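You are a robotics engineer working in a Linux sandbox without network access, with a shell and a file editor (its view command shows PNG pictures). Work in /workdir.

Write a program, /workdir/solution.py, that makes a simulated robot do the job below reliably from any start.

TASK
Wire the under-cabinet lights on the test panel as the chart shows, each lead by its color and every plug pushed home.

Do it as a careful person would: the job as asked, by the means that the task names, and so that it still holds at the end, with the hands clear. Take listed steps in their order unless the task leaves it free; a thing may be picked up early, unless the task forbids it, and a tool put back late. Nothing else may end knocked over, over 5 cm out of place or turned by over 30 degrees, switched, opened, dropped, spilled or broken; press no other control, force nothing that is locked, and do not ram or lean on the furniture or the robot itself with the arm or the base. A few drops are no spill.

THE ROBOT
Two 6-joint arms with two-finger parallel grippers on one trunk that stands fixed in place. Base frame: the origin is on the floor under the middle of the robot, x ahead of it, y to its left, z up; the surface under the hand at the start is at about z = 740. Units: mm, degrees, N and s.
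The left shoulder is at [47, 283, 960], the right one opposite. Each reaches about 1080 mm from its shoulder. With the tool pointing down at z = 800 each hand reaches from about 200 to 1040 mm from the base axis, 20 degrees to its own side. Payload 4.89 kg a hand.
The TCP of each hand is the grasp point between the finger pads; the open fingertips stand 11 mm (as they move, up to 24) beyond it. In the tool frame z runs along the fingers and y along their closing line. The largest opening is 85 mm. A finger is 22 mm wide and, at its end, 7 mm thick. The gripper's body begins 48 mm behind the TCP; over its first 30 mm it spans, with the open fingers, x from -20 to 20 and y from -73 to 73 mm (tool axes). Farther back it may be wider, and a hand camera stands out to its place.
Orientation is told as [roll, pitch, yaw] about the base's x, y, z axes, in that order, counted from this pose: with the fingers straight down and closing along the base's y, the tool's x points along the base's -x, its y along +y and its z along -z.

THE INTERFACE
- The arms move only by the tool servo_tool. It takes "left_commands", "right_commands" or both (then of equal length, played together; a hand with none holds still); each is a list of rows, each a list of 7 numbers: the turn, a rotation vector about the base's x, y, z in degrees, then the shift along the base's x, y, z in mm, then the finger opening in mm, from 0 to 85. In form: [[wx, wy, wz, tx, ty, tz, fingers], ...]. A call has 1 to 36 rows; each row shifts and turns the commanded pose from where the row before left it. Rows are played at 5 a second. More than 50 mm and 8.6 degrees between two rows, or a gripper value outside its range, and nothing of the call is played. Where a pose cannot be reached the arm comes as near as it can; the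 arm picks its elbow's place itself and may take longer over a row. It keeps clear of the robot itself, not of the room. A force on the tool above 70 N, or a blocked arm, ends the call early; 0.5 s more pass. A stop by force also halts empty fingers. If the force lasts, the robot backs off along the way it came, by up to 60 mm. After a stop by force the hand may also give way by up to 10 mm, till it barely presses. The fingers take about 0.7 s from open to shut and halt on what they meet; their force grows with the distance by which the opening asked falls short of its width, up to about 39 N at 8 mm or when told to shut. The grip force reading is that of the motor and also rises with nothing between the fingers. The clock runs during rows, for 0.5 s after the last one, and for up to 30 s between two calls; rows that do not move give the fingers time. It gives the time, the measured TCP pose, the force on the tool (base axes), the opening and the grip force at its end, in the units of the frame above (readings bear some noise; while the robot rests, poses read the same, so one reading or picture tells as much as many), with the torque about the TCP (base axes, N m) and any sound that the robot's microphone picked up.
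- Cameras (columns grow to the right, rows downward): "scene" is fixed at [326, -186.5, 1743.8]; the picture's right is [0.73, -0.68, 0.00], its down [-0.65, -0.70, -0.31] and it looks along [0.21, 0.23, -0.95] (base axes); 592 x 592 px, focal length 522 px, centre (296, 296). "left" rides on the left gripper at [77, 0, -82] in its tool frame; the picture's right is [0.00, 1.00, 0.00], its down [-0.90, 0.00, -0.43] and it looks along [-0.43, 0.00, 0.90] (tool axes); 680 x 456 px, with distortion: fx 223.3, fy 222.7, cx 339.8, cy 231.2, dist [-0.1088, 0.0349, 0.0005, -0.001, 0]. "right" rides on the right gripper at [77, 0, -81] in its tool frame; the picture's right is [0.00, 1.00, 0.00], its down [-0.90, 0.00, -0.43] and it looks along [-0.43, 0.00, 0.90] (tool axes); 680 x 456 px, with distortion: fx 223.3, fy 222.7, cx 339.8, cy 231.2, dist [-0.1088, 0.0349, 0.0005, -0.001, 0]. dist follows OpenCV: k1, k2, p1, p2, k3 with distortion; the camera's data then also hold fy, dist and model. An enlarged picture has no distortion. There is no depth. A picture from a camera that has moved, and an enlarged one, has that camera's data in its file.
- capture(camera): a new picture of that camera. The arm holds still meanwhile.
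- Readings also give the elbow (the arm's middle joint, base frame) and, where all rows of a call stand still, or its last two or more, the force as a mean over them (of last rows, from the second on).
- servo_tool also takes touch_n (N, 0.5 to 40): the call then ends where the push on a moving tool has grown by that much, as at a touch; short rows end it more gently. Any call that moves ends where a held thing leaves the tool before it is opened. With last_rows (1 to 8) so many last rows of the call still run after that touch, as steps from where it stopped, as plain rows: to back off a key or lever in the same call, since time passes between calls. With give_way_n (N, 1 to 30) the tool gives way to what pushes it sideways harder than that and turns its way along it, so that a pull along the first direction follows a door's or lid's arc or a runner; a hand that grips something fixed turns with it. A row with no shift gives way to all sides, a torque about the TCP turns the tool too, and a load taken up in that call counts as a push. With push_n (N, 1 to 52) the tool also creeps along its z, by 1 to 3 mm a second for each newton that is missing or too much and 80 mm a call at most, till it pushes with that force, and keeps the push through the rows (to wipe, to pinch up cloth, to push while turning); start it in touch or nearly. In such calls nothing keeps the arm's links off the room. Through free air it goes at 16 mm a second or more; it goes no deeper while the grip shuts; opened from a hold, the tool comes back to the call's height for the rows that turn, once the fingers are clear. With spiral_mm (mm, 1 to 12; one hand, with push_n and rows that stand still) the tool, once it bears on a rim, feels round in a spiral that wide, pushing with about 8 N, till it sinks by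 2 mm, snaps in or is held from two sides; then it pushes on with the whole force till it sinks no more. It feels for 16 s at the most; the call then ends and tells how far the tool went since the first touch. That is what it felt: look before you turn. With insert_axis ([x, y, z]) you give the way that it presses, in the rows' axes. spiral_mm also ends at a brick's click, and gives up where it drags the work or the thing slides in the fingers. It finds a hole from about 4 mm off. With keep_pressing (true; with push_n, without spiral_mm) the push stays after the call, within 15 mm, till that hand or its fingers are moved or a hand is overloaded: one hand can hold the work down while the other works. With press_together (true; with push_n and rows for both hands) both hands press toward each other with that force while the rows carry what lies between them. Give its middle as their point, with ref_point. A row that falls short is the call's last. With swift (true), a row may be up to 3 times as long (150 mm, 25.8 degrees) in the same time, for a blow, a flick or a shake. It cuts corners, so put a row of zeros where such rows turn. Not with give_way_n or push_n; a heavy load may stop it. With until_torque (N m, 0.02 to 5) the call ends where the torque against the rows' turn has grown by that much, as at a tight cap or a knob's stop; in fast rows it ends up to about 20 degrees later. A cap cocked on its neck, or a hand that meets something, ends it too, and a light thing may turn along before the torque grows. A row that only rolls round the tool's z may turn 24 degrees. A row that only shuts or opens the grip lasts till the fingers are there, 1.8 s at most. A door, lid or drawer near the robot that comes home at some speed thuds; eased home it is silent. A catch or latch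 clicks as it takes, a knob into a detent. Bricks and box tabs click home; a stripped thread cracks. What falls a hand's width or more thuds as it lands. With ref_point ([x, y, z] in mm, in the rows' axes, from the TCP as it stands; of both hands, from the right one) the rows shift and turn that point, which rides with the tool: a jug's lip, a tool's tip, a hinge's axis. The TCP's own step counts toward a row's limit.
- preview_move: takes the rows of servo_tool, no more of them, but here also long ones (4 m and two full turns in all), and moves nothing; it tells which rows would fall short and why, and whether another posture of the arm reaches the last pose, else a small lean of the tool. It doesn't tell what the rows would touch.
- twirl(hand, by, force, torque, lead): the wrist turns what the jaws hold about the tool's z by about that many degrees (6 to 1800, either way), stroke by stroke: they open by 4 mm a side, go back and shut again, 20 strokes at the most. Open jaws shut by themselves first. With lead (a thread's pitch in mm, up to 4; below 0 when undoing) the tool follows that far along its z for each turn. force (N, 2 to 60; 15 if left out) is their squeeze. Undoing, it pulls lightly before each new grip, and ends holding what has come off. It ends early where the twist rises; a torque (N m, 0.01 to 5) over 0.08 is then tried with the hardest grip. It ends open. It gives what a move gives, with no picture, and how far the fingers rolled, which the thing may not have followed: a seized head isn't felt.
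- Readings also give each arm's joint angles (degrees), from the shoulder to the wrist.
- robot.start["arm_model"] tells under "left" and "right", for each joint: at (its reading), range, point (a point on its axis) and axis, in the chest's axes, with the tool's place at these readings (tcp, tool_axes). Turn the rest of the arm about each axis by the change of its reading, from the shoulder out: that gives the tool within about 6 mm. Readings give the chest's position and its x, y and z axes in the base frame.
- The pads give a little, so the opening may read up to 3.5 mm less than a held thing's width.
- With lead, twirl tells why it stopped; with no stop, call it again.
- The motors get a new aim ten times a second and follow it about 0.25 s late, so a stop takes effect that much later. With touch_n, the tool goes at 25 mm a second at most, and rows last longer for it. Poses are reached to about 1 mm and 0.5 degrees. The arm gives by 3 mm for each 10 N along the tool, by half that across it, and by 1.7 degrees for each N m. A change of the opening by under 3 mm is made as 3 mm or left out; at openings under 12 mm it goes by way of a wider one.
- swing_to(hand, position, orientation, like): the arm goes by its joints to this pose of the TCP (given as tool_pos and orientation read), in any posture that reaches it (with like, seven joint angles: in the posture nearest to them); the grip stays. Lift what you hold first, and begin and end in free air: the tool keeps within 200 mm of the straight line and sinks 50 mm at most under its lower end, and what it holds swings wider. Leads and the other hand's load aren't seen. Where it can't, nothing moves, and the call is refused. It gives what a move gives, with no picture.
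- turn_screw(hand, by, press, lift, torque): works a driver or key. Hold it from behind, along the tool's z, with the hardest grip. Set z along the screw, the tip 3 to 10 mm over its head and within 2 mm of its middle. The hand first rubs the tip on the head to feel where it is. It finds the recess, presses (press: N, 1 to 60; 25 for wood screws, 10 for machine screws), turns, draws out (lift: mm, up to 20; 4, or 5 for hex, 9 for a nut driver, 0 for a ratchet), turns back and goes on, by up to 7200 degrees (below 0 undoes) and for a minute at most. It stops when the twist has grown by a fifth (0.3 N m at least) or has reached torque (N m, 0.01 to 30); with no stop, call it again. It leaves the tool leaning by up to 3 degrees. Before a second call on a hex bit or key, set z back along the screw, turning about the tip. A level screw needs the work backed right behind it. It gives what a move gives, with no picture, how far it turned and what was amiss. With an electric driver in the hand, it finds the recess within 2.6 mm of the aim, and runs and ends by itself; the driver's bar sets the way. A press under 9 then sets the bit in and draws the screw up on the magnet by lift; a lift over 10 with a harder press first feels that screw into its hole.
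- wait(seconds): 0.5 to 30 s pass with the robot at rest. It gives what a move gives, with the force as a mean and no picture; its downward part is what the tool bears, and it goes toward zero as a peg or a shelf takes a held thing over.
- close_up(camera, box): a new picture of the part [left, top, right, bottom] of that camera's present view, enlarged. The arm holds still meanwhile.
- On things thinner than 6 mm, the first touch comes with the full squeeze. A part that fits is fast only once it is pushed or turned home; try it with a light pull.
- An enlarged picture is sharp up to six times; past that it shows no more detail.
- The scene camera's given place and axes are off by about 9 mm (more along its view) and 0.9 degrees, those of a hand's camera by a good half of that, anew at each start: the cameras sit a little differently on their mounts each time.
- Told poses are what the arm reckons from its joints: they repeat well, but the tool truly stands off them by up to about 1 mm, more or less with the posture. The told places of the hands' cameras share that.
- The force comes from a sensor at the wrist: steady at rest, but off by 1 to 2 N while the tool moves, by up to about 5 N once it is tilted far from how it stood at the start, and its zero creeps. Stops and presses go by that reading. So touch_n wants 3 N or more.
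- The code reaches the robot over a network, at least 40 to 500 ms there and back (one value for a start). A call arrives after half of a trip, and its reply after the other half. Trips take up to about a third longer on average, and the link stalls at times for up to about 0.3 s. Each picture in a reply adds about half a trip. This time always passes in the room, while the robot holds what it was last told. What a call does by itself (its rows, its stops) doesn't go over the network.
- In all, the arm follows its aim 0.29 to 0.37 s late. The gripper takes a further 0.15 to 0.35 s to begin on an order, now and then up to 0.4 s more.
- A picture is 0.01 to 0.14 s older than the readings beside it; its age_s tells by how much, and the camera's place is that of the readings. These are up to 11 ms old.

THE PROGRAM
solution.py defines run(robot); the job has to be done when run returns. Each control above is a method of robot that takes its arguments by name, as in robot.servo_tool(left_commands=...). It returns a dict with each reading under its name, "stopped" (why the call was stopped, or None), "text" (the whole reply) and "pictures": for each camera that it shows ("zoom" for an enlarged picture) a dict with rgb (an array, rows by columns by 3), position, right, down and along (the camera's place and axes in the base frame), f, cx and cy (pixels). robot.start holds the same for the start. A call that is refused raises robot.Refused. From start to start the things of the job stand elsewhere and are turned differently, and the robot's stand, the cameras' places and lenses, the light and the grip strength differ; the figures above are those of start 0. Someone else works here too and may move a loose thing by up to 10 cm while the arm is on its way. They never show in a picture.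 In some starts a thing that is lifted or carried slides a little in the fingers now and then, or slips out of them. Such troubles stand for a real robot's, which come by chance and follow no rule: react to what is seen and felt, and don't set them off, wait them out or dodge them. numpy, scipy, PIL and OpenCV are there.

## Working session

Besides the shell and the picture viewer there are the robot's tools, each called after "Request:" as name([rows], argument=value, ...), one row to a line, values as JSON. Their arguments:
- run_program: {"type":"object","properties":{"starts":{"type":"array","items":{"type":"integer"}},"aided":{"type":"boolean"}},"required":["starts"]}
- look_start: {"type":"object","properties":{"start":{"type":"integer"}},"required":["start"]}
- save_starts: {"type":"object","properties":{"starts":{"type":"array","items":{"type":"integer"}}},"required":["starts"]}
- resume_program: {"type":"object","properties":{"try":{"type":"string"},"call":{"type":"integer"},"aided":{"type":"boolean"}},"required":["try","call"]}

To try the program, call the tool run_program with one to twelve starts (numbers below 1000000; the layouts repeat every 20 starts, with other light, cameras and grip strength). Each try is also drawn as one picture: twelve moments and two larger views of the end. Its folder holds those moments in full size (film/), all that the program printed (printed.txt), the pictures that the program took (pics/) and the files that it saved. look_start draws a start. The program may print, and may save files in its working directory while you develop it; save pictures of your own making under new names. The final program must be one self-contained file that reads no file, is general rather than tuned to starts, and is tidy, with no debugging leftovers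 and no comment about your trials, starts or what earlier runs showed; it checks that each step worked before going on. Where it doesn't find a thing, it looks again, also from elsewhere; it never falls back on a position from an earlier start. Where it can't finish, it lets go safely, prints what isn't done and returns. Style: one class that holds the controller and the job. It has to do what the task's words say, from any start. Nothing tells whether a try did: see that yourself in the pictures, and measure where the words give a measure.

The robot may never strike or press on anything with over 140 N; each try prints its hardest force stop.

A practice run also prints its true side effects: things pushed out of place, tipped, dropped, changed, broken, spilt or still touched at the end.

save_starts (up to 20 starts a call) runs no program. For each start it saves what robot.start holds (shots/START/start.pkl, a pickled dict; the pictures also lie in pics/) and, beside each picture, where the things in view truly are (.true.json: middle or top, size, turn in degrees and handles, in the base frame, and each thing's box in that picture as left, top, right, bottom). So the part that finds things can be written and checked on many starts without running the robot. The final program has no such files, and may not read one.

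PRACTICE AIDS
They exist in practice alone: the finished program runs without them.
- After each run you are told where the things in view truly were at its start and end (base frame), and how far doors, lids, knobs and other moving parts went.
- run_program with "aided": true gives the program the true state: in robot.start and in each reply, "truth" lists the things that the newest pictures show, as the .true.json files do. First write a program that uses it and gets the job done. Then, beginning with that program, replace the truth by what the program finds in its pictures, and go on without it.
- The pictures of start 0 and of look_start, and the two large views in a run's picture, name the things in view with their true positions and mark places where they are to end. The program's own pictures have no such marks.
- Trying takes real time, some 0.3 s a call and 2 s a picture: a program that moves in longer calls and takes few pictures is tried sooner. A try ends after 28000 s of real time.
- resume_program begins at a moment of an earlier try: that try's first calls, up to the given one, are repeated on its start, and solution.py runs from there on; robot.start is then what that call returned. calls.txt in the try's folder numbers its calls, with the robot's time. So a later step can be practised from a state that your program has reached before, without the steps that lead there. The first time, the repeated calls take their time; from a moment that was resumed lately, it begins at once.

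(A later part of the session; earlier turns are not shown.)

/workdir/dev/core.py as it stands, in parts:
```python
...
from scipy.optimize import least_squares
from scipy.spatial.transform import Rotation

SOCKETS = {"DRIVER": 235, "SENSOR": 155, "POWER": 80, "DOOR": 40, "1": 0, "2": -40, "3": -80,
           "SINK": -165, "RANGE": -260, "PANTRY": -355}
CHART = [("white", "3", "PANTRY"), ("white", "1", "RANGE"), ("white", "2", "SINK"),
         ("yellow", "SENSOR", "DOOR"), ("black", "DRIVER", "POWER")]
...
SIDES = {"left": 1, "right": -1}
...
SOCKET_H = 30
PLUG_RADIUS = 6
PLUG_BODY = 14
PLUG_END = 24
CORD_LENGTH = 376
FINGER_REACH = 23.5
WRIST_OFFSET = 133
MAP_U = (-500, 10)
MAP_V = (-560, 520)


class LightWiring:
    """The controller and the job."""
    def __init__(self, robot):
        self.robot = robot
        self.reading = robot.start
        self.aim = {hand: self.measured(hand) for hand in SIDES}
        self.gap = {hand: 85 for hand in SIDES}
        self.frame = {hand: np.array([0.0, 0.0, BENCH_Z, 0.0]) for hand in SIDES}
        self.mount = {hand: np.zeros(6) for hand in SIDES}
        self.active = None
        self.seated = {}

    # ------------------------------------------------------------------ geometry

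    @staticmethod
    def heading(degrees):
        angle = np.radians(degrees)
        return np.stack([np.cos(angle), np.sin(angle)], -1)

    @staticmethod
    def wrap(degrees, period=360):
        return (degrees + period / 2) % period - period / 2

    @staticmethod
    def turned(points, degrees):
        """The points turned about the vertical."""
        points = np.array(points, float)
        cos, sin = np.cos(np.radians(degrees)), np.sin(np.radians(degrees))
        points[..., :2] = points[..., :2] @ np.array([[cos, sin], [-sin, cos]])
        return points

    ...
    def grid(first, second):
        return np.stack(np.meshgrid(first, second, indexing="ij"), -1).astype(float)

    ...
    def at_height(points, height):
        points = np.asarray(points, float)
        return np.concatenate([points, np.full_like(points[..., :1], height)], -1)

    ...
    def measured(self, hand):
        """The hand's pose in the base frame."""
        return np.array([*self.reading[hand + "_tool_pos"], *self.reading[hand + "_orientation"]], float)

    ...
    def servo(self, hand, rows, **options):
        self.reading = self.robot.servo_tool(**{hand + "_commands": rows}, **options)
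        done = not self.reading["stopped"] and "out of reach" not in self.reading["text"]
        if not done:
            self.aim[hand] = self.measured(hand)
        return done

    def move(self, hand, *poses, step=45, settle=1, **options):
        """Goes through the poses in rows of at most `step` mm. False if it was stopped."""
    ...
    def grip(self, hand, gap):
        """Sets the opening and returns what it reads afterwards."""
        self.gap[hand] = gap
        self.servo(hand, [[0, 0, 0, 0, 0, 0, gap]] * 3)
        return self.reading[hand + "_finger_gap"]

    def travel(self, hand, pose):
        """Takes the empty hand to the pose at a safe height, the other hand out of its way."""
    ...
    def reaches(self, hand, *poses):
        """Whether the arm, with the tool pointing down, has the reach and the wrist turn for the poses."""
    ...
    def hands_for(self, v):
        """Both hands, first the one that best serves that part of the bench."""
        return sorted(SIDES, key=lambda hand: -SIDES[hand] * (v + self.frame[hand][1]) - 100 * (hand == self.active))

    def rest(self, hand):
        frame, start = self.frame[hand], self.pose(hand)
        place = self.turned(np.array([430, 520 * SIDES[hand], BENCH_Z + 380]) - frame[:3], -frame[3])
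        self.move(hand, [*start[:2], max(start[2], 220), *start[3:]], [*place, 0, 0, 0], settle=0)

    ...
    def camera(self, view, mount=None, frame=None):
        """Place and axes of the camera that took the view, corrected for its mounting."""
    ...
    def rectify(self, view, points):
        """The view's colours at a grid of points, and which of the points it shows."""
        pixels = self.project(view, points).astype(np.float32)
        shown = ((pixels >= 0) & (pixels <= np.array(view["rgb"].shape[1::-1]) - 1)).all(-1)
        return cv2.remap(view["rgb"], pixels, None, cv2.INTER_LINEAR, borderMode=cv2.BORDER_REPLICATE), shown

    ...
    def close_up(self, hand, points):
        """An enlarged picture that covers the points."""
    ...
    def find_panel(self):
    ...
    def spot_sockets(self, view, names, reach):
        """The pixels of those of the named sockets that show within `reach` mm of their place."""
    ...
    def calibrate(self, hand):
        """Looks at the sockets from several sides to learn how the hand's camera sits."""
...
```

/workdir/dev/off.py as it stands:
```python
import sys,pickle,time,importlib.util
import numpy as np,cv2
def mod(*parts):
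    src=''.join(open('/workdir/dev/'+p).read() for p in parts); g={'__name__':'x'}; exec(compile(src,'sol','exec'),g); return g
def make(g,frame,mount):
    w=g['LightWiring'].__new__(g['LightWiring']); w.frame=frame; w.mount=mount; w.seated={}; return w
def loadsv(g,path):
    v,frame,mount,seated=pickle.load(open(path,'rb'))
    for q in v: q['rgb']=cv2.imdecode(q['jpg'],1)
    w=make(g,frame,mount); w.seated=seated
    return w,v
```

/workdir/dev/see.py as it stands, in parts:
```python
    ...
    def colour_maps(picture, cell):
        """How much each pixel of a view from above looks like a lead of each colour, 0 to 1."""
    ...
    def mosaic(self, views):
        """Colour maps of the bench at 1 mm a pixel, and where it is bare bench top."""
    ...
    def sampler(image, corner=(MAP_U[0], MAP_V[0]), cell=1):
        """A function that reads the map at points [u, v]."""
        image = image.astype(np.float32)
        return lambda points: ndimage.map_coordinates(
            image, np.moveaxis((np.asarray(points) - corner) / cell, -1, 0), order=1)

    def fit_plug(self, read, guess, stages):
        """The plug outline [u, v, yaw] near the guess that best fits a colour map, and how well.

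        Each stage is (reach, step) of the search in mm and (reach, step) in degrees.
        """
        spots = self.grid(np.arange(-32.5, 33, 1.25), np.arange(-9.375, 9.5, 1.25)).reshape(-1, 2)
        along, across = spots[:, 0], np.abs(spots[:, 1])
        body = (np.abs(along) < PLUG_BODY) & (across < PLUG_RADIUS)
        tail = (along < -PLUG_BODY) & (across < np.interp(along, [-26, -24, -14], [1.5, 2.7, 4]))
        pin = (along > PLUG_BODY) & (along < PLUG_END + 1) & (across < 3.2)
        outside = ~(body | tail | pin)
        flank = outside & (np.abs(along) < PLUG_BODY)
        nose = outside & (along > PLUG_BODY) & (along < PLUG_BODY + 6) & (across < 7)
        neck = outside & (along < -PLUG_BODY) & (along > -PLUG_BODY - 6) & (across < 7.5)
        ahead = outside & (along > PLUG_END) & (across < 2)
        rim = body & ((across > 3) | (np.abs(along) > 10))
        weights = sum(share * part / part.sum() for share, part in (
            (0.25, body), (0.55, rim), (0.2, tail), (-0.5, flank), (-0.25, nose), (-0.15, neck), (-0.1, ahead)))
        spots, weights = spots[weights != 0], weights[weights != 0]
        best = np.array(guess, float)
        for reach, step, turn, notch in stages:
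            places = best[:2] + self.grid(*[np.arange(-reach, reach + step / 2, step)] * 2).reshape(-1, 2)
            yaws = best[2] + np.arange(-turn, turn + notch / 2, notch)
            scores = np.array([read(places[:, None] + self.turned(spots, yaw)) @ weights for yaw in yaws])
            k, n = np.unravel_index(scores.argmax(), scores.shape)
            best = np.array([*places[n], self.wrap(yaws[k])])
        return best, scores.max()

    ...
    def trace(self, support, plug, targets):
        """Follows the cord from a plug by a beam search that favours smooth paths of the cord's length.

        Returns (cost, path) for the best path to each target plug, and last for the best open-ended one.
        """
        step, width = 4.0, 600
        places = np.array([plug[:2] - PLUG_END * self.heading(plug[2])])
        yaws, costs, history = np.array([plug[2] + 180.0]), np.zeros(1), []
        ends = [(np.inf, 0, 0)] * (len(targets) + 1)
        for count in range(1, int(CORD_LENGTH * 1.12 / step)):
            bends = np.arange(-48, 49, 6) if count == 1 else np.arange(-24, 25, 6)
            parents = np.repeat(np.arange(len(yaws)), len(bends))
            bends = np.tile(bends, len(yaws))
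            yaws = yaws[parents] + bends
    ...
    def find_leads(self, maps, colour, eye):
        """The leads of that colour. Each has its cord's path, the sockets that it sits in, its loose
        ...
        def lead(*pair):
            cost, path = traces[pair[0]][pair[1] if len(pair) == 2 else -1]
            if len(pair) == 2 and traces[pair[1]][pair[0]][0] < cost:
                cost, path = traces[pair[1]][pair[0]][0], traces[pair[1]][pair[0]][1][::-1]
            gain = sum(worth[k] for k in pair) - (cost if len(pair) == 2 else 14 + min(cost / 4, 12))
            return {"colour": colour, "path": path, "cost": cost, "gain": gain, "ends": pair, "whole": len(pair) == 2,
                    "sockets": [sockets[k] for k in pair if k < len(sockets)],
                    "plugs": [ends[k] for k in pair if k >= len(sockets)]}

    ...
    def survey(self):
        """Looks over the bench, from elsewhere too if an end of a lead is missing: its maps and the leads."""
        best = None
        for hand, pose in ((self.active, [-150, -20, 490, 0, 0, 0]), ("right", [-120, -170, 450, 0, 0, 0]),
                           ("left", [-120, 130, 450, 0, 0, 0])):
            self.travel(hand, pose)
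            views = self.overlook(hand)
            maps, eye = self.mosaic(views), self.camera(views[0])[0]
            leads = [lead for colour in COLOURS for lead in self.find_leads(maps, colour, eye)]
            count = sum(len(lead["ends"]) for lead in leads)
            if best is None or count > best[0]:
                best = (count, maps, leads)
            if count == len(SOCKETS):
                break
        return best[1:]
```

View /workdir/runs/007_start13/pics/039_zoom.png

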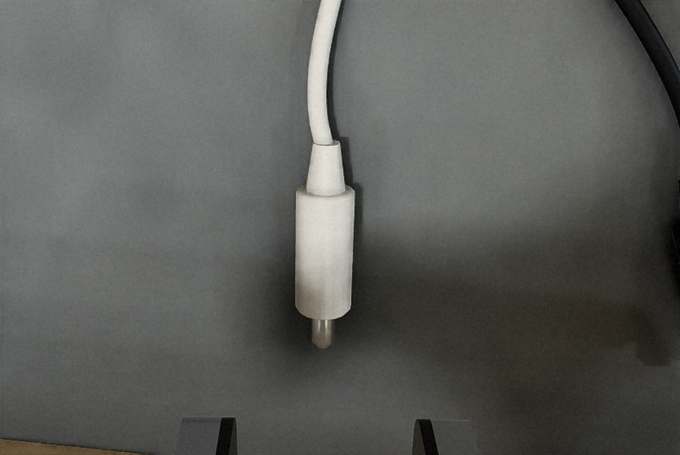

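View /workdir/runs/007_start13/pics/048_zoom.png

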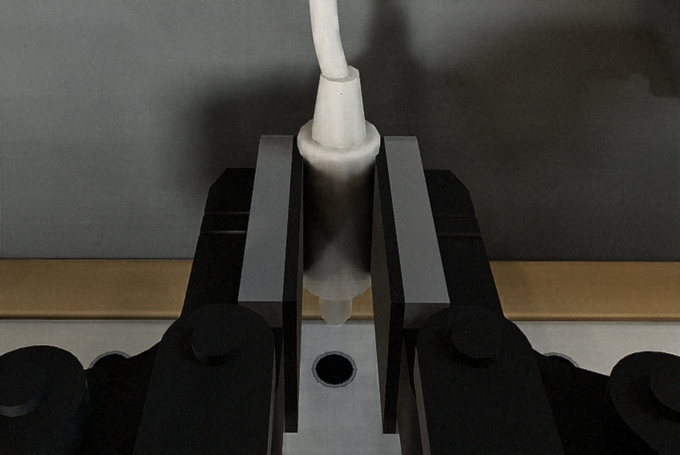

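```bash
cd /workdir; python - <<'EOF'
import re
s=open('dev/core.py').read()
s=s.replace('''from scipy.spatial.transform import Rotation
''','''from scipy.spatial import ConvexHull, cKDTree
from scipy.spatial.transform import Rotation
''')
s=s.replace('''CORD_LENGTH = 376
FINGER_REACH = 23.5
''','''CORD_LENGTH = 376
CORD_WIDTH = 3
CORD_STEP = 4
FINGER_REACH = 24
PLUG_GAP = 22
CORD_GAP = 16
CARRY_H = 85
''')
s=s.replace('''        self.active = None
        self.seated = {}
''','''        self.active = None
        self.sounds = []
        self.maps = {}
        self.leads = []
        self.seated = {}
        self.setbacks = 0
        self.spots = [self.laid(u, v) for u in range(-450, -260, 12) for v in range(-340, 451, 10)]
''')
s=s.replace('''        done = not self.reading["stopped"] and''','''        self.sounds += [sound for sound in ("snap", "pop") if sound in self.reading["text"].partition("heard:")[2]]
        done = not self.reading["stopped"] and''')
s=s.replace('''    @staticmethod
    def wrap(''','''    @staticmethod
    def bearing(way):
        return np.degrees(np.arctan2(way[..., 1], way[..., 0]))

    @staticmethod
    def wrap(''')
s=s.replace('''    def rest(self, hand):
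''','''    def force(self, hand):
        return self.turned(self.reading[hand + "_force"], -self.frame[hand][3])

    def rest(self, hand):
''')
open('dev/core.py','w').write(s)

s=open('dev/see.py').read()
s=s.replace('''np.moveaxis((np.asarray(points) - corner) / cell, -1, 0), order=1)''','''np.moveaxis((np.asarray(points) - corner) / cell, -1, 0), order=1, mode="nearest")''')
s=s.replace('''    def fit_plug(self, read, guess, stages):''','''    def fit_plug(self, read, guess, stages, front=33):''')
s=s.replace('''        Each stage is (reach, step) of the search in mm and (reach, step) in degrees.
''','''        Each stage is (reach, step) of the search in mm and (reach, step) in degrees. The outline
        is compared up to `front` mm ahead of the plug's middle.
''')
s=s.replace("np.arange(-32.5, 33, 1.25)","np.arange(-32.5, front, 1.25)")
s=s.replace("share * part / part.sum()","share * part / max(part.sum(), 1)")
s=s.replace("step, width = 4.0, 600","step, width = CORD_STEP, 600")
s=s.replace('''            return {"colour": colour, "path": path,''','''            along = CORD_STEP * np.arange(len(path))
            hung = sum((1 - way / 110).clip(0) for k, way in zip(pair, (along, along[::-1])) if k < len(sockets))
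            path = path + (eye[:2] - path) * (1 - 1 / parallax) * np.reshape(hung, (-1, 1))
            return {"colour": colour, "path": path,''')
s=s.replace('''if an end of a lead is missing: its maps and the leads."""
        best = None
''','''if an end of a lead is missing."""
        best = -1
''')
s=s.replace('''            if best is None or count > best[0]:
                best = (count, maps, leads)
            if count == len(SOCKETS):
                break
        return best[1:]
''','''            if count > best:
                best, self.maps, self.leads = count, maps, leads
            if count == len(SOCKETS):
                break

    def look_at(self, hand, low, high, height, colour):
        """A close look at a patch between two corners; returns a function that reads its colour map."""
        points = self.grid(*(np.arange(a, b, 0.5) for a, b in zip(low, high)))
        view = self.close_up(hand, self.at_height(points[::10, ::10], height))
        picture, _ = self.rectify(view, self.at_height(points, height))
        return self.sampler(self.colour_maps(picture, 0.5)[0][colour], low, 0.5)

    def depth_missing(self, socket):
        """Looks closely at a socket: by how far its plug stands out, or None if it has none."""
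        v = SOCKETS[socket]
        hand = self.hands_for(v)[0]
        self.travel(hand, [15, v, 125, 0, 0, 0])
        read = self.look_at(hand, [-85, v - 35], [-6, v + 35], SOCKET_H, self.seated[socket])
        plug, fit = self.fit_plug(read, [-PLUG_BODY - 3, v, 0], [(7, 1, 4, 4), (1, 0.25, 2, 1)], front=4)
        self.note("inspect", socket, plug.round(1), round(fit, 2))
        return -PLUG_BODY - plug[0] if fit > 0.4 and abs(plug[1] - v) < 4 else None
''')
open('dev/see.py','w').write(s)
EOF
cat > dev/act.py <<'EOF'

    # ------------------------------------------------------------------ room on the bench

    def laid(self, u, v):
        """The shape that a lead takes when it is laid down with its bend at [u, v]."""
        marks, along = [0, 25, 52, 83, 118, 156, 186], np.arange(2, CORD_LENGTH / 2, CORD_STEP)
        leg = np.column_stack([np.interp(along, marks, [0, 4, 18, 45, 80, 115, 141]),
                               np.interp(along, marks, [0, 25, 48, 62, 58, 42, 33])])
        return {"path": np.concatenate([leg[::-1], leg * [1, -1]]) + [u, v], "bend": np.array([u, v]),
                "plugs": [np.array([u + 165, v + side * 33, 0]) for side in (1, -1)], "sockets": [], "whole": True}

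    def outline(self, *leads):
        """Points all over the leads; for one lead, its cord's path comes first."""
        body = self.grid(np.arange(-PLUG_END, PLUG_END + 1, 6), [-4, 4]).reshape(-1, 2)
        parts = [np.empty((0, 2))]
        for lead in leads:
            plugs = lead["plugs"] + [np.array([-PLUG_BODY, SOCKETS[name], 0]) for name in lead["sockets"]]
            parts += [lead["path"], *(plug[:2] + self.turned(body, plug[2]) for plug in plugs)]
        return np.concatenate(parts)

    def clearance(self, shapes, leads):
        """The distance from each shape to the nearest of the leads."""
        tree = cKDTree(self.outline(*leads))
        return np.array([tree.query(self.outline(shape))[0].min() for shape in shapes])

    def others(self, lead):
        return [other for other in self.leads if other is not lead]

    def turning(self, lead):
        """By how many degrees the lead turns to the left, from its first end to its second."""
        yaws = [180 + (0 if lead["sockets"] else lead["plugs"][0][2]),
                *self.bearing(np.diff(lead["path"][::3], axis=0)), lead["plugs"][-1][2]]
        return self.wrap(np.diff(yaws)).sum()

    def room(self, lead, grasp, gap, index):
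        """The distance to all else from the open fingers at [u, v, yaw], by that index of the lead's path."""
        own = self.outline(lead)
        own = np.delete(own, slice(max(index - 10, 0), min(index + 11, len(lead["path"]))), 0)
        for plug in lead["plugs"]:
            if np.linalg.norm(plug[:2] - grasp[:2]) < PLUG_RADIUS:
                own = own[np.abs(self.turned(own - plug[:2], -plug[2])[:, 1]) > 4.5]
        points = np.concatenate([own, self.outline(*self.others(lead))])
        offsets = np.abs(self.turned(points - grasp[:2], -grasp[2])) - [11, gap / 2 + 7]
        return np.linalg.norm(offsets.clip(0), axis=1).min(initial=99)

    def can_work(self, hand, grasp):
        """Whether the hand can come down to the bench at [u, v, yaw], clear of the panel and of other things."""
        place, yaw = np.array(grasp[:2]), grasp[2]
        fingers = place + self.turned(self.grid([-18, 18], [-45, 45]), yaw)
        if fingers[..., 0].max() > -4 or not self.reaches(hand, [*place, FINGER_REACH, 0, 0, yaw]):
            return False
        body = place + self.turned(self.grid(np.arange(-120, 41, 20), np.arange(-80, 81, 20)), yaw)
        return self.on_bench(body[(body[..., 0] > -430) & (body[..., 0] < -20)])

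    def on_bench(self, points):
        cells = (points - [MAP_U[0], MAP_V[0]]).clip(0, np.array(self.maps["bench"].shape) - 1).astype(int)
        return self.maps["bench"][cells[:, 0], cells[:, 1]].all()

    def zone(self, lead, link):
        """The area that wiring the link with this lead takes up, as the equations of its edges."""
        left, right = (SOCKETS[name] for name in link[1:])
        depth = PLUG_BODY + PLUG_END + 0.46 * np.sqrt(CORD_LENGTH ** 2 - (left - right) ** 2)
        loop = [[0, left + 15], [0, right - 15], [-0.7 * depth, left + 15], [-0.7 * depth, right - 15],
                [-depth, left - 35], [-depth, right + 35]]
        return ConvexHull(np.concatenate([self.outline(lead), loop])).equations

    @staticmethod
    def enters(points, zone, margin):
        return (points @ zone[:, :2].T + zone[:, 2]).max(-1).min(-1) < margin

    def in_the_way(self, lead, zone, margin):
        return [other for other in self.others(lead)
                if not other["sockets"] and self.enters(self.outline(other), zone, margin)]

    def openings(self, lead, link, margin=0):
        """The ways to begin the link with a loose lead so that its other plug is neither dragged nor covered.

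        Each is the distance from the socket to the other plug, the plug's index and the socket.
        """
        if not lead["whole"] or any(abs(plug[2]) > 70 for plug in lead["plugs"]):
            return []
        turning, found = self.turning(lead), []
        for k in (0, 1):
            side = np.sign(turning) * (1 - 2 * k)
            socket = link[1] if side > 0 else link[2]
            rear = np.array([-PLUG_BODY - PLUG_END, SOCKETS[socket]])
            leg, other = lead["path"][-26 if k else 25], lead["plugs"][1 - k]
            aside = -side * self.turned(other[:2] - leg, -self.bearing(rear - leg))[1]
            distance = np.linalg.norm(other[:2] - PLUG_END * self.heading(other[2]) - rear)
            if abs(abs(turning) - 180) < 75 and aside > 30 + margin and distance < 230 - 2 * margin:
                found.append((distance, k, socket))
        return found

    def plug_hold(self, lead, k, yaw, socket):
        """The hand that can take the lead's plug at this yaw and put it into the socket, or None."""
        plug = lead["plugs"][k]
        index = 0 if k == 0 and not lead["sockets"] else len(lead["path"]) - 1
        if self.room(lead, plug, PLUG_GAP, index) > 3:
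            for hand in self.hands_for(SOCKETS[socket]):
                if self.can_work(hand, [*plug[:2], yaw]) and self.reaches(hand, [-30, SOCKETS[socket], 50, 0, 0, 0]):
                    return hand
        return None

    def cord_holds(self, lead, wanted):
        """The holds on the cord near that index of its path, the best first: index, hand and yaw."""
        path, rated = lead["path"], []
        wanted += (0, 0, -8, 8, -14, 14)[self.setbacks % 6]
        for index in range(4, len(path) - 4):
            grasp = np.array([*path[index], self.bearing(path[index + 2] - path[index - 2])])
            rated.append((abs(index - wanted) / 2 + 3 * max(7 - self.room(lead, grasp, CORD_GAP, index), 0),
                          index, grasp))
        for _, index, grasp in sorted(rated, key=lambda rating: rating[0]):
            holds = [(index, hand, yaw) for hand in self.hands_for(grasp[1]) for yaw in grasp[2] + [-180, 0, 180]
                     if self.can_work(hand, [*grasp[:2], yaw])]
            if holds:
                return holds
        return []

    # ------------------------------------------------------------------ handling

    def pinch(self, hand, place, yaw, width):
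        """Feels for the bench round the place and grips what lies there: the hand's height, or None."""
        gap = self.gap[hand]
        if (self.move(hand, [*place, FINGER_REACH + 12, 0, 0, yaw], step=25)
                and not self.move(hand, [*place, FINGER_REACH - 8, 0, 0, yaw], step=2, touch_n=3)):
            touch = self.pose(hand)[2]
            self.move(hand, [*place, touch + 1.3, 0, 0, yaw])
            if touch < FINGER_REACH + 3.5 and abs(self.grip(hand, 0) - width) < 2:
                return touch + 1.3
        self.release(hand, gap)
        return None

    def release(self, hand, gap):
        if self.gap[hand] != gap:
            self.grip(hand, gap)
        pose = self.pose(hand)
        self.move(hand, [*pose[:2], max(pose[2], 100), *pose[3:]], step=25, settle=0)

    def set_down(self, hand, place, yaw, gap):
        """Lowers whatever the hand may hold to the bench and lets go."""
        self.move(hand, [*place, max(self.pose(hand)[2], 60), 0, 0, yaw], [*place, 60, 0, 0, yaw], step=25)
        self.move(hand, [*place, FINGER_REACH + 4, 0, 0, yaw], step=4, touch_n=4)
        self.release(hand, gap)

    def take_plug(self, hand, colour, plug, yaw):
        """Grips a loose plug: the place, yaw and height of the grasp, or None."""
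        self.gap[hand] = PLUG_GAP
        if not self.travel(hand, [*plug[:2], 110, 0, 0, yaw]):
            return None
        read = self.look_at(hand, plug[:2] - 48, plug[:2] + 48, PLUG_RADIUS, colour)
        seen, fit = self.fit_plug(read, plug, [(6, 1, 10, 2), (1, 0.25, 2, 0.5)])
        self.note("plug", plug.round(1), seen.round(1), round(fit, 2))
        if fit < 0.5:
            return None
        yaw += self.wrap(seen[2] - yaw)
        place = seen[:2] - 2 * self.heading(yaw)
        height = self.pinch(hand, place, yaw, 2 * PLUG_RADIUS)
        return height and (place, yaw, height)

    def take_cord(self, hand, lead, index, yaw):
        """Grips a cord at that index of its path: the place and height of the grasp, or None."""
        place, part = lead["path"][index], lead["path"][max(index - 8, 0):index + 9]
        self.gap[hand] = CORD_GAP
        if not self.travel(hand, [*place, 110, 0, 0, yaw]):
            return None
        read = self.look_at(hand, place - 48, place + 48, 3, lead["colour"])
        shifts = self.turned(self.grid(np.arange(-4, 4.1), np.arange(-6, 6.1, 0.5)).reshape(-1, 2), yaw)
        fits = sum(read(part + shifts[:, None] + side * self.heading(yaw + 90)).mean(1) for side in (-1, 0, 1)) / 3
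        best = (fits - 0.002 * np.linalg.norm(shifts, axis=1)).argmax()
        self.note("cord", place.round(1), shifts[best].round(1), round(fits[best], 2))
        if fits[best] < 0.45:
            return None
        height = self.pinch(hand, place + shifts[best], yaw, CORD_WIDTH)
        return height and (place + shifts[best], height)

    def relay(self, lead, costs):
        """Lifts a loose lead by the middle of its cord and lays it down at the spot that costs least."""
        middle = len(lead["path"]) // 2
        costs = costs + 0.3 * (22 - self.clearance(self.spots, self.others(lead))).clip(0)
        spots = [k for k in costs.argsort() if self.on_bench(self.outline(self.spots[k]))]
        options = []
        for rank, (index, hand, yaw) in enumerate(self.cord_holds(lead, middle)):
            for turn in (90, -90):
                k = next((k for k in spots if self.can_work(hand, [*self.spots[k]["bend"], turn])
                          and self.reaches(hand, [*self.spots[k]["bend"] + [220, 0], 280, 0, 0, turn])), None)
                if k is not None:
                    options.append((costs[k] + abs(turn - yaw) / 2000 + rank / 100, k, index, hand, yaw, turn))
        if not options:
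            return False
        cost, k, index, hand, yaw, turn = min(options)
        self.note("RELAY", lead["colour"], lead["path"][index].round(), index - middle, hand, round(yaw), "to", self.spots[k]["bend"], turn, round(cost, 2))
        hold = self.take_cord(hand, lead, index, yaw)
        if not hold:
            return False
        (place, height), (u, v) = hold, self.spots[k]["bend"]
        hang = 215 + CORD_STEP * min(abs(index - middle), 25)
        top = lead["path"][[0, -1]].mean(0).clip([-330, -330], [-130, 450])
        lift = [[*place + (top - place) * (1 - cos), height + (hang + 45) * sin, 0, 0, yaw]
                for cos, sin in self.heading(np.array([20, 45, 70, 90]))]
        reach = min(hang, -50 - u)
        lay = [[u + reach * (1 - sin), v, height + 1 + hang * cos, 0, 0, turn]
               for cos, sin in self.heading(np.arange(0, 91, 15))]
        if (self.move(hand, *lift, [u + reach, v, height + hang + 45, 0, 0, turn], step=25, settle=3)
                and self.move(hand, *lay, step=18)):
            self.release(hand, CORD_GAP)
            return True
        self.set_down(hand, self.pose(hand)[:2].clip([-400, -330], [-150, 450]), turn, CORD_GAP)
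        return False

    def draw_out(self, lead, link):
        """Takes the cord near the free plug of a half-wired lead and lays that end where there is room."""
        side = 1 if link[1] in lead["sockets"] else -1
        spots = [(distance, spot) for spot in self.spots for distance, _, socket in self.openings(spot, link, 15)
                 if socket in lead["sockets"]]
        ends = [{**spot, "path": spot["path"][::side][-25:], "plugs": spot["plugs"][::side][1:]} for _, spot in spots]
        costs = [distance / 20 for distance, _ in spots] - self.clearance(ends, self.others(lead)).clip(0, 35)
        end, options = ends[costs.argmin()]["path"], []
        for rank, (index, hand, yaw) in enumerate(self.cord_holds(lead, len(lead["path"]) - 9)):
            k = max(index - len(lead["path"]), 2 - len(end))
            goal = end[k]
            if np.linalg.norm(goal - lead["path"][0]) > 0.85 * CORD_STEP * index:
                goal = lead["path"][0] + 0.85 * CORD_STEP * index * self.heading(self.bearing(goal - lead["path"][0]))
            swing = side * 180 + self.bearing(end[k + 2] - end[k - 2]) - self.wrap(np.diff(
                [180, *self.bearing(np.diff(lead["path"][:index + 3:2], axis=0))])).sum()
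            options += [(-share, rank, index, hand, yaw, goal, yaw + share * swing) for share in (1, 0.7, 0.4, 0)
                        if self.can_work(hand, [*goal, yaw + share * swing])]
        if not options:
            return False
        index, hand, yaw, goal, turn = min(options, key=lambda option: option[:2])[2:]
        self.note("DRAW", lead["colour"], lead["path"][index].round(), index, hand, round(yaw), "to", goal.round(), round(turn))
        hold = self.take_cord(hand, lead, index, yaw)
        if not hold:
            return False
        place, height = hold
        done = self.move(hand, [*place, height + 50, 0, 0, yaw], [*goal, height + 50, 0, 0, turn], step=20)
        self.set_down(hand, goal, turn, CORD_GAP)
        return done

    def relax(self, hand, tare):
        """Shifts the hand till it neither pushes nor pulls at what it holds."""
        for _ in range(4):
            load = self.reading[hand + "_force"] - tare
            if np.linalg.norm(load) < 2.5:
                break
            shift = (load / 4).clip(-4, 4)
            self.aim[hand][:3] += shift
            self.servo(hand, [[0, 0, 0, *shift, self.gap[hand]]] + [[0, 0, 0, 0, 0, 0, self.gap[hand]]] * 2)

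    def push_home(self, hand, socket, height):
        """Pushes the plug that the hand holds before the socket in till it snaps, and tries it with a light pull."""
        v, tare = SOCKETS[socket], np.array(self.reading[hand + "_force"])
        view = self.close_up(hand, [[u, v + side, SOCKET_H] for u in (-75, 20) for side in (-25, 25)])
        self.keep("hand", socket, view)
        found = self.spot_sockets(view, [socket], 4)
        self.note("socket", found)
        if found:
            v = found[socket][1]
        self.sounds = []
        if not self.move(hand, [-28, v, height, 0, 0, 0], step=4, settle=0):
            return False
        self.move(hand, [-9.5, v, height, 0, 0, 0], step=1.5, touch_n=20)
        if "snap" not in self.sounds:
            self.move(hand, [-29, v, height, 0, 0, 0], step=4)
            self.servo(hand, [[0] * 7] * 3, push_n=26, insert_axis=[*self.heading(self.frame[hand][3]), 0], spiral_mm=5)
            self.aim[hand] = self.measured(hand)
            if "snap" not in self.sounds:
                return False
            self.move(hand, [*self.pose(hand)[:3] - [1.5, 0, 1], 0, 0, 0], settle=2)
        self.relax(hand, tare)
        seat = self.aim[hand].copy()
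        seat = np.array([*self.turned(seat[:3] - self.frame[hand][:3], -self.frame[hand][3]), 0, 0, 0])
        holds = not self.move(hand, seat - [5, 0, 0, 0, 0, 0], step=0.3, touch_n=3)
        if not holds or "pop" in self.sounds:
            return False
        self.move(hand, seat + [0.5, 0, 0, 0, 0, 0], step=1)
        return True

    def plug_in(self, hand, lead, k, yaw, socket):
        """Takes one of the lead's loose plugs and puts it into the socket."""
        self.note("PLUG", lead["colour"], lead["plugs"][k].round(), round(yaw), hand, socket)
        hold = self.take_plug(hand, lead["colour"], lead["plugs"][k], yaw)
        if not hold:
            return False
        (place, yaw, height), v = hold, SOCKETS[socket]
        level = height + SOCKET_H - PLUG_RADIUS - 0.3
        if (self.move(hand, [*place, CARRY_H, 0, 0, yaw], [-45, v, CARRY_H, 0, 0, 0], [-37, v, level, 0, 0, 0],
                      step=22, settle=2) and self.push_home(hand, socket, level)):
            self.release(hand, PLUG_GAP)
            self.seated[socket] = lead["colour"]
            return True
        pose = self.pose(hand)
        self.move(hand, [min(pose[0], -45), *pose[1:3], 0, 0, pose[5]], [min(pose[0], -45), pose[1], CARRY_H, 0, 0, pose[5]], step=10)
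        self.set_down(hand, place, yaw, PLUG_GAP)
        return False

    # ------------------------------------------------------------------ the job

    def open_links(self):
        """The links still to be made, a begun one first."""
        links = [link for link in CHART if not set(link[1:]) <= set(self.seated)]
        return sorted(links, key=lambda link: set(link[1:]).isdisjoint(self.seated))

    def clear_away(self, leads, zone):
        """Lays one of the leads outside the zone, near where it will be wanted and out of the way till then."""
        lead = leads[self.setbacks // 2 % len(leads)]
        links = self.open_links()
        own = next((link for link in links[1:] if link[0] == lead["colour"]), links[0])
        outlines = np.array([self.outline(spot) for spot in self.spots])
        costs = 8.0 * self.enters(outlines, zone, 30)
        for link in links[1:]:
            if link is own:
                break
            middle = (SOCKETS[link[1]] + SOCKETS[link[2]]) / 2
            costs += self.enters(outlines, self.zone(self.laid(-270, middle), link), 20)
        costs += [0.8 * (not self.openings(spot, own, 15))
                  + np.linalg.norm(spot["bend"] - [-270, SOCKETS[own[1]]]) / 1000 for spot in self.spots]
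        return self.relay(lead, costs)

    def begin_link(self, link):
        """Takes the next step toward the first plug of a link."""
        leads = [lead for lead in self.leads if lead["colour"] == link[0] and not lead["sockets"]]
        homes = [(min(ways)[0], spot) for spot in self.spots if (ways := self.openings(spot, link, 15))
                 and self.on_bench(self.outline(spot))]
        crowding = (22 - self.clearance([spot for _, spot in homes],
                                        [lead for lead in self.leads if lead["sockets"]])).clip(0)
        options = []
        for lead in leads:
            for (distance, spot), crowd in zip(homes, crowding):
                zone = self.zone(spot, link)
                cost = 1.2 + distance / 300 + crowd + len(self.in_the_way(lead, zone, 20))
                options.append((cost + np.linalg.norm(lead["path"].mean(0) - spot["bend"]) / 3000, lead, zone, spot))
            zone = self.zone(lead, link)
            blockers = self.in_the_way(lead, zone, 8)
            for distance, k, socket in self.openings(lead, link) if self.setbacks % 4 != 3 else []:
                if blockers or self.plug_hold(lead, k, lead["plugs"][k][2], socket):
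                    options.append((distance / 300 + len(blockers), lead, zone, (k, socket)))
        if not options:
            return False
        _, lead, zone, way = min(options, key=lambda option: option[0])
        in_place = isinstance(way, tuple)
        blockers = self.in_the_way(lead, zone, 8 if in_place else 20)
        if blockers:
            return self.clear_away(blockers, zone)
        if not in_place:
            return self.relay(lead, np.array([np.linalg.norm(spot["bend"] - way["bend"]) / 20 for spot in self.spots]))
        k, socket = way
        yaw = lead["plugs"][k][2]
        return self.plug_in(self.plug_hold(lead, k, yaw, socket), lead, k, yaw, socket)

    def finish_link(self, link):
        """Takes the next step toward the second plug of a link."""
        lead = next((lead for lead in self.leads if set(lead["sockets"]) & set(link[1:])), None)
        if lead is None:
            return False
        zone = self.zone(lead, link)
        blockers = self.in_the_way(lead, zone, 0)
        if blockers and self.setbacks < 4:
            return self.clear_away(blockers, zone)
        socket, side = (link[2], 1) if link[1] in self.seated else (link[1], -1)
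        if lead["whole"] and self.setbacks % 4 != 3:
            for yaw in (self.turning(lead) - 180 * side, lead["plugs"][0][2]):
                hand = self.plug_hold(lead, 0, yaw, socket)
                if hand:
                    return self.plug_in(hand, lead, 0, yaw, socket)
        return self.draw_out(lead, link)

    def inspect(self, sockets):
        """Looks closely at the plugs in these sockets and forgets those that aren't there."""
        for socket in sockets:
            if self.depth_missing(socket) is None:
                del self.seated[socket]

    def wire(self):
        if not self.find_panel() or not all(self.calibrate(hand) for hand in SIDES):
            return
        for _ in range(60):
            if not self.open_links():
                self.inspect(sorted(self.seated, key=SOCKETS.get))
            if not self.open_links() or self.setbacks > 12:
                return
            self.survey()
            link = self.open_links()[0]
            step = self.begin_link if set(link[1:]).isdisjoint(self.seated) else self.finish_link
            self.setbacks = 0 if step(link) else self.setbacks + 1

    def run(self):
        self.wire()
        for hand in SIDES:
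            self.rest(hand)
        for colour, first, second in self.open_links():
            print(f"Not done: the {colour} lead from {first} to {second}.")
EOF
cat > dev/dbg.py <<'EOF'

import pickle
def say(*a):
    with open('log.txt','a') as f: print(*a,file=f)
def draw(w,m,leads):
    im=np.dstack([m['white']+m['yellow'],m['white']+m['yellow'],m['white']+m['black']]).clip(0,1)*200+40*m['bench'][...,None]
    im=im.astype(np.uint8).copy()
    px=lambda p:np.round((np.array(p)[...,:2]-[MAP_U[0],MAP_V[0]])[...,::-1]).astype(np.int32)
    for k,l in enumerate(leads):
        cv2.polylines(im,[px(l['path'])],False,[(0,255,0),(255,0,255),(0,200,255),(255,128,0),(255,0,0)][k%5],1)
        for p in l['plugs']: cv2.line(im,px(p),px(p[:2]+30*w.heading(p[2])),(255,0,0),2)
    return im[::-1,::-1,::-1].copy()
def pack(q): return {k:x for k,x in q.items() if k!='rgb'}|{'jpg':cv2.imencode('.png',q['rgb'])[1]}
class Dev(LightWiring):
    ns=0; nk=0; calls=0
    def note(s,*a): say(f"{s.reading['time']:.0f}",*a)
    def keep(s,kind,name,view):
        s.nk+=1; pickle.dump(([pack(view)],s.frame,s.mount,dict(s.seated),name,s.pose(view['hand'])),open(f'{kind}{s.nk:02d}.pkl','wb'))
    def servo(s,hand,rows,**o):
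        ok=super().servo(hand,rows,**o); r=s.reading
        extra=[l[:150] for l in r['text'].split('\n') if not l.startswith(('left_','right_','chest','time','left joints','right joints'))]
        say(f"  {r['time']:.0f} {hand[0]} n{len(rows)}",s.pose(hand).round(1).tolist(),r[hand+'_force'],'gap',r[hand+'_finger_gap'],o or '',*extra)
        return ok
    def overlook(s,hand):
        v=super().overlook(hand); s.ns+=1
        pickle.dump(([pack(q) for q in v],s.frame,s.mount,dict(s.seated)),open(f'sv{s.ns:02d}.pkl','wb'))
        return v
    def survey(s):
        super().survey()
        cv2.imwrite(f'sv{s.ns:02d}.png',draw(s,s.maps,s.leads))
        pickle.dump((s.frame,s.mount,dict(s.seated),s.leads,s.maps['bench'],s.setbacks,s.active),open(f'st{s.ns:02d}.pkl','wb'))
        s.note(f'SURVEY {s.ns} sb{s.setbacks}',' | '.join(f"{l['colour'][0]} {'>'.join(l['sockets'])} c{l['cost']:.0f} {[p.round().astype(int).tolist() for p in l['plugs']]}" for l in s.leads))
EOF
cat > dev/tail.py <<'EOF'

def run(robot):
    Dev(robot).run()
EOF
cat > dev/build.sh <<'EOF'
cd /workdir; cat dev/core.py dev/see.py dev/act.py dev/dbg.py dev/tail.py > solution.py; python -m py_compile solution.py
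EOF
sh dev/build.sh; python --version; ls shots/3
```

```text
Python 3.13.15
pics
start.pkl
```

```bash
cd /workdir; cat > dev/t7.py <<'EOF'
# crude planner test: saved survey, motions replaced by their ideal results
import sys; sys.path.insert(0,'dev')
from off import *
g=mod('core.py','see.py','act.py'); L=g['LightWiring']; S=g['SOCKETS']
class R: pass
class F(L):
    def note(s,*a): print('  ',*a); s.last=a
    def take_cord(s,hand,lead,index,yaw):
        if s.last[0]=='RELAY':
            u,v=s.last[7]; s.leads=[l for l in s.leads if l is not lead]+[{**s.laid(u,v),'colour':lead['colour']}]
        s.active=hand; s.ok=True
    def plug_in(s,hand,lead,k,yaw,socket):
        print('   PLUG',lead['colour'],lead['plugs'][k].round(),round(yaw),hand,socket)
        s.seated[socket]=lead['colour']; rear=np.array([-38,S[socket]])
        if lead['sockets']:
            a,b=S[lead['sockets'][0]],S[socket]; d=.44*np.sqrt(376**2-(a-b)**2); t=np.linspace(0,np.pi,94)
            new={**lead,'path':np.c_[-38-d*np.sin(t),a+(b-a)*(1-np.cos(t))/2],'sockets':lead['sockets']+[socket],'plugs':[]}
        else:
            p=lead['path'][::-1] if k else lead['path']; w=(1-np.arange(len(p))/50).clip(0)[:,None]
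            new={**lead,'path':p+w*(rear-p[0]),'sockets':[socket],'plugs':[lead['plugs'][1-k]]}
        s.leads=[l for l in s.leads if l is not lead]+[new]; s.ok=True; s.active=hand
for f in sys.argv[1:]:
    w0,v=loadsv(g,f); r=R(); n=f.split('start')[1].split('/')[0]; r.start=pickle.load(open(f'shots/{int(n)%20}/start.pkl','rb'))
    w=F(r); w.frame,w.mount=w0.frame,w0.mount
    w.maps=w.mosaic(v); eye=w.camera(v[0])[0]; w.leads=[l for c in g['COLOURS'] for l in w.find_leads(w.maps,c,eye)]
    print(f)
    for _ in range(25):
        if not w.open_links(): break
        link=w.open_links()[0]; w.ok=False; t=time.time()
        (w.begin_link if set(link[1:]).isdisjoint(w.seated) else w.finish_link)(link)
        print('     ',round(time.time()-t,1),w.ok)
EOF
python dev/t7.py runs/006_start3/sv01.pkl runs/006_start5/sv01.pkl runs/007_start13/sv01.pkl 2>&1 | paste - - | cut -c1-170
```

```text
runs/006_start3/sv01.pkl	   RELAY white [-249.  -88.] 0 right -56 to [-330  -10] -90 0.08
      0.8 True	   RELAY yellow [-273. -241.] 0 right -75 to [-306  300] -90 0.96
      0.9 True	   PLUG white [ -45. -389.    7.] 7 right PANTRY
      0.4 True	   PLUG white [ -58. -306.    7.] 7 right 3
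      0.0 True	   PLUG white [-165   23    0] 0 right 1
      0.3 True	   PLUG white [-165  -43    0] 0 right RANGE
      0.0 True	   RELAY white [-227.  192.] 0 left -95 to [-354  -10] -90 0.0
      0.5 True	   PLUG white [-189   23    0] 0 right 2
      0.2 True	   PLUG white [-189  -43    0] 0 right SINK
      0.0 True	   RELAY black [-226.  115.] 0 left -94 to [-270  450] -90 1.02
      0.6 True	   RELAY yellow [-306.  298.] 0 left -88 to [-270  160] -90 0.0
      0.4 True	   PLUG yellow [-105  193    0] 0 left SENSOR
      0.2 True	   PLUG yellow [-105  127    0] 0 left DOOR
      0.0 True	   RELAY black [-270.  448.] 0 left -88 to [-270  240] -90 0.0
      0.4 True	   PLUG black [-105  273    0] 0 left DRIVER
      0.1 True	   PLUG black [-105  207    0] 0 left POWER
      0.0 True	runs/006_start5/sv01.pkl
   RELAY white [-294. -286.] -8 right -97 to [-414   70] -90 0.96	      1.0 True
   RELAY yellow [-267. -285.] 0 left -67 to [-354  430] -90 1.12	      1.0 True
   PLUG white [-39. -28. -15.] -15 left 3	      0.4 True
   PLUG white [ -62. -109.  -17.] -17 right PANTRY	      0.0 True
   RELAY white [-414.   68.] 0 left -88 to [-270   10] -90 0.0	      0.6 True
   PLUG white [-105   43    0] 0 left 1	      0.3 True
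   PLUG white [-105  -23    0] 0 right RANGE	      0.0 True
   RELAY white [-259.  326.] 0 left -97 to [-354    0] -90 0.0	      0.4 True
   PLUG white [-189   33    0] 0 left 2	      0.2 True
   PLUG white [-189  -33    0] 0 right SINK	      0.0 True
   RELAY black [-218.  180.] 0 left -100 to [-402  290] -90 0.95	      0.6 True
   RELAY yellow [-354.  428.] 0 left -88 to [-270  160] -90 0.0	      0.6 True
   PLUG yellow [-105  193    0] 0 left SENSOR	      0.2 True
   PLUG yellow [-105  127    0] 0 left DOOR	      0.0 True
   PLUG black [-237  323    0] 0 left DRIVER	      0.2 True
   PLUG black [-237  257    0] 0 left POWER	      0.0 True
runs/007_start13/sv01.pkl	   RELAY white [-224.  -81.] 0 right -74 to [-438  -40] -90 0.98
      0.8 True	   RELAY yellow [-287. -163.] 0 right -103 to [-438  140] -90 0.98
      0.8 True	   PLUG white [ -65. -400.  -19.] -19 right PANTRY
      0.4 True	   PLUG white [ -42. -318.  -15.] -15 right 3
      0.0 True	   RELAY black [-236.   19.] 0 left -61 to [-330  380] -90 0.97
      0.8 True	   RELAY white [-438.  -42.] 0 left -88 to [-270   10] -90 0.0
      0.6 True	   PLUG white [-105   43    0] 0 left 1
      0.3 True	   PLUG white [-105  -23    0] 0 right RANGE
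      0.0 True	   RELAY white [-256.  267.] 0 left -93 to [-354    0] -90 0.0
      0.4 True	   PLUG white [-189   33    0] 0 left 2
      0.2 True	   PLUG white [-189  -33    0] 0 right SINK
      0.0 True	   RELAY yellow [-438.  138.] 0 left -88 to [-270  160] -90 0.0
      0.4 True	   PLUG yellow [-105  193    0] 0 left SENSOR
      0.2 True	   PLUG yellow [-105  127    0] 0 left DOOR
      0.0 True	   RELAY black [-330.  378.] 0 left -88 to [-270  240] -90 0.0
      0.6 True	   PLUG black [-105  273    0] 0 left DRIVER
      0.2 True	   PLUG black [-105  207    0] 0 left POWER
      0.0 True	
```

Request:
run_program(starts=[3,5])

```text
start 3: the program ran to its end; ended at 985 s after 618 calls; force stops 0; side effects: none; picture: runs/008_start3/film.png
truly, at the start (base frame, mm): white link lead middle [503.0, 165.0, 743.0]; white barrel plug middle [617.0, 187.0, 746.0], turned -100.0 degrees; white barrel plug middle [602.0, 104.0, 746.0], turned -100.0 degrees; black link lead middle [508.0, 103.0, 742.0]; black barrel plug middle [616.0, 144.0, 746.0], turned -90.0 degrees; black barrel plug middle [615.0, 61.0, 746.0], turned -90.0 degrees; white link lead middle [476.0, -71.0, 742.0]; white barrel plug middle [555.0, 14.0, 746.0], turned -64.0 degrees; white barrel plug middle [591.0, -62.0, 746.0], turned -64.0 degrees; yellow link lead middle [454.0, -230.0, 742.0]; yellow barrel plug middle [545.0, -158.0, 746.0], turned -73.0 degrees; yellow barrel plug middle [570.0, -238.0, 746.0], turned -73.0 degrees; white link lead middle [507.0, -371.0, 742.0]; white barrel plug middle [608.0, -314.0, 746.0], turned -82.0 degrees; white barrel plug middle [620.0, -396.0, 746.0], turned -82.0 degrees; swivel spout middle [636.0, -540.0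, 794.0], turned -90.0 degrees
truly, at the end (base frame, mm): white link lead middle [549.0, -111.0, 753.0]; white barrel plug middle [656.0, -50.0, 770.0], turned -90.0 degrees; white barrel plug middle [656.0, -175.0, 770.0], turned -90.0 degrees; black link lead middle [374.0, 289.0, 743.0]; black barrel plug middle [482.0, 320.0, 746.0], turned -99.0 degrees; black barrel plug middle [478.0, 258.0, 746.0], turned -80.0 degrees; white link lead middle [565.0, -141.0, 753.0]; white barrel plug middle [656.0, -10.0, 770.0], turned -90.0 degrees; white barrel plug middle [656.0, -270.0, 770.0], turned -90.0 degrees; yellow link lead middle [562.0, 257.0, 771.0]; yellow barrel plug middle [535.0, 229.0, 746.0], turned -67.0 degrees; yellow barrel plug middle [493.0, 194.0, 746.0], turned -64.0 degrees; white link lead middle [569.0, -228.0, 752.0]; white barrel plug middle [656.0, -90.0, 770.0], turned -90.0 degrees; white barrel plug middle [656.0, -365.0, 770.0], turned -90.0 degrees; hot handle middle [494.0, -540.0, 787.0], turned -90.0 degrees
Not done: the yellow lead from SENSOR to DOOR.
Not done: the black lead from DRIVER to POWER.

start 5: the program ran to its end; ended at 744 s after 431 calls; force stops 0; side effects: none; picture: runs/008_start5/film.png
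truly, at the start (base frame, mm): white link lead middle [571.0, 399.0, 742.0]; white barrel plug middle [686.0, 410.0, 746.0], turned -106.0 degrees; white barrel plug middle [663.0, 330.0, 746.0], turned -106.0 degrees; black link lead middle [616.0, 261.0, 742.0]; black barrel plug middle [728.0, 289.0, 746.0], turned -97.0 degrees; black barrel plug middle [718.0, 206.0, 746.0], turned -97.0 degrees; white link lead middle [611.0, 50.0, 742.0]; white barrel plug middle [727.0, 62.0, 746.0], turned -105.0 degrees; white barrel plug middle [705.0, -18.0, 746.0], turned -105.0 degrees; yellow link lead middle [556.0, -167.0, 742.0]; yellow barrel plug middle [634.0, -85.0, 746.0], turned -68.0 degrees; yellow barrel plug middle [673.0, -160.0, 746.0], turned -65.0 degrees; white link lead middle [537.0, -197.0, 744.0]; white barrel plug middle [651.0, -212.0, 746.0], turned -118.0 degrees; white barrel plug middle [613.0, -286.0, 746.0], turned -118.0 degrees; hot handle middle [594.0, -440.0, 787.0], turned -90.0 degrees
truly, at the end (base frame, mm): white link lead middle [650.0, -7.0, 754.0]; white barrel plug middle [756.0, 50.0, 770.0], turned -90.0 degrees; white barrel plug middle [755.0, -75.0, 771.0], turned -92.0 degrees; black link lead middle [650.0, 250.0, 754.0]; black barrel plug middle [756.0, 325.0, 770.0], turned -90.0 degrees; black barrel plug middle [756.0, 170.0, 770.0], turned -90.0 degrees; white link lead middle [670.0, -127.0, 752.0]; white barrel plug middle [756.0, 10.0, 770.0], turned -90.0 degrees; white barrel plug middle [756.0, -265.0, 770.0], turned -90.0 degrees; yellow link lead middle [649.0, 190.0, 753.0]; yellow barrel plug middle [756.0, 245.0, 770.0], turned -90.0 degrees; yellow barrel plug middle [756.0, 130.0, 770.0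], turned -90.0 degrees; white link lead middle [665.0, -40.0, 753.0]; white barrel plug middle [756.0, 90.0, 770.0], turned -90.0 degrees; white barrel plug middle [756.0, -170.0, 770.0], turned -90.0 degrees; hot handle middle [594.0, -440.0, 787.0], turned -90.0 degrees
```

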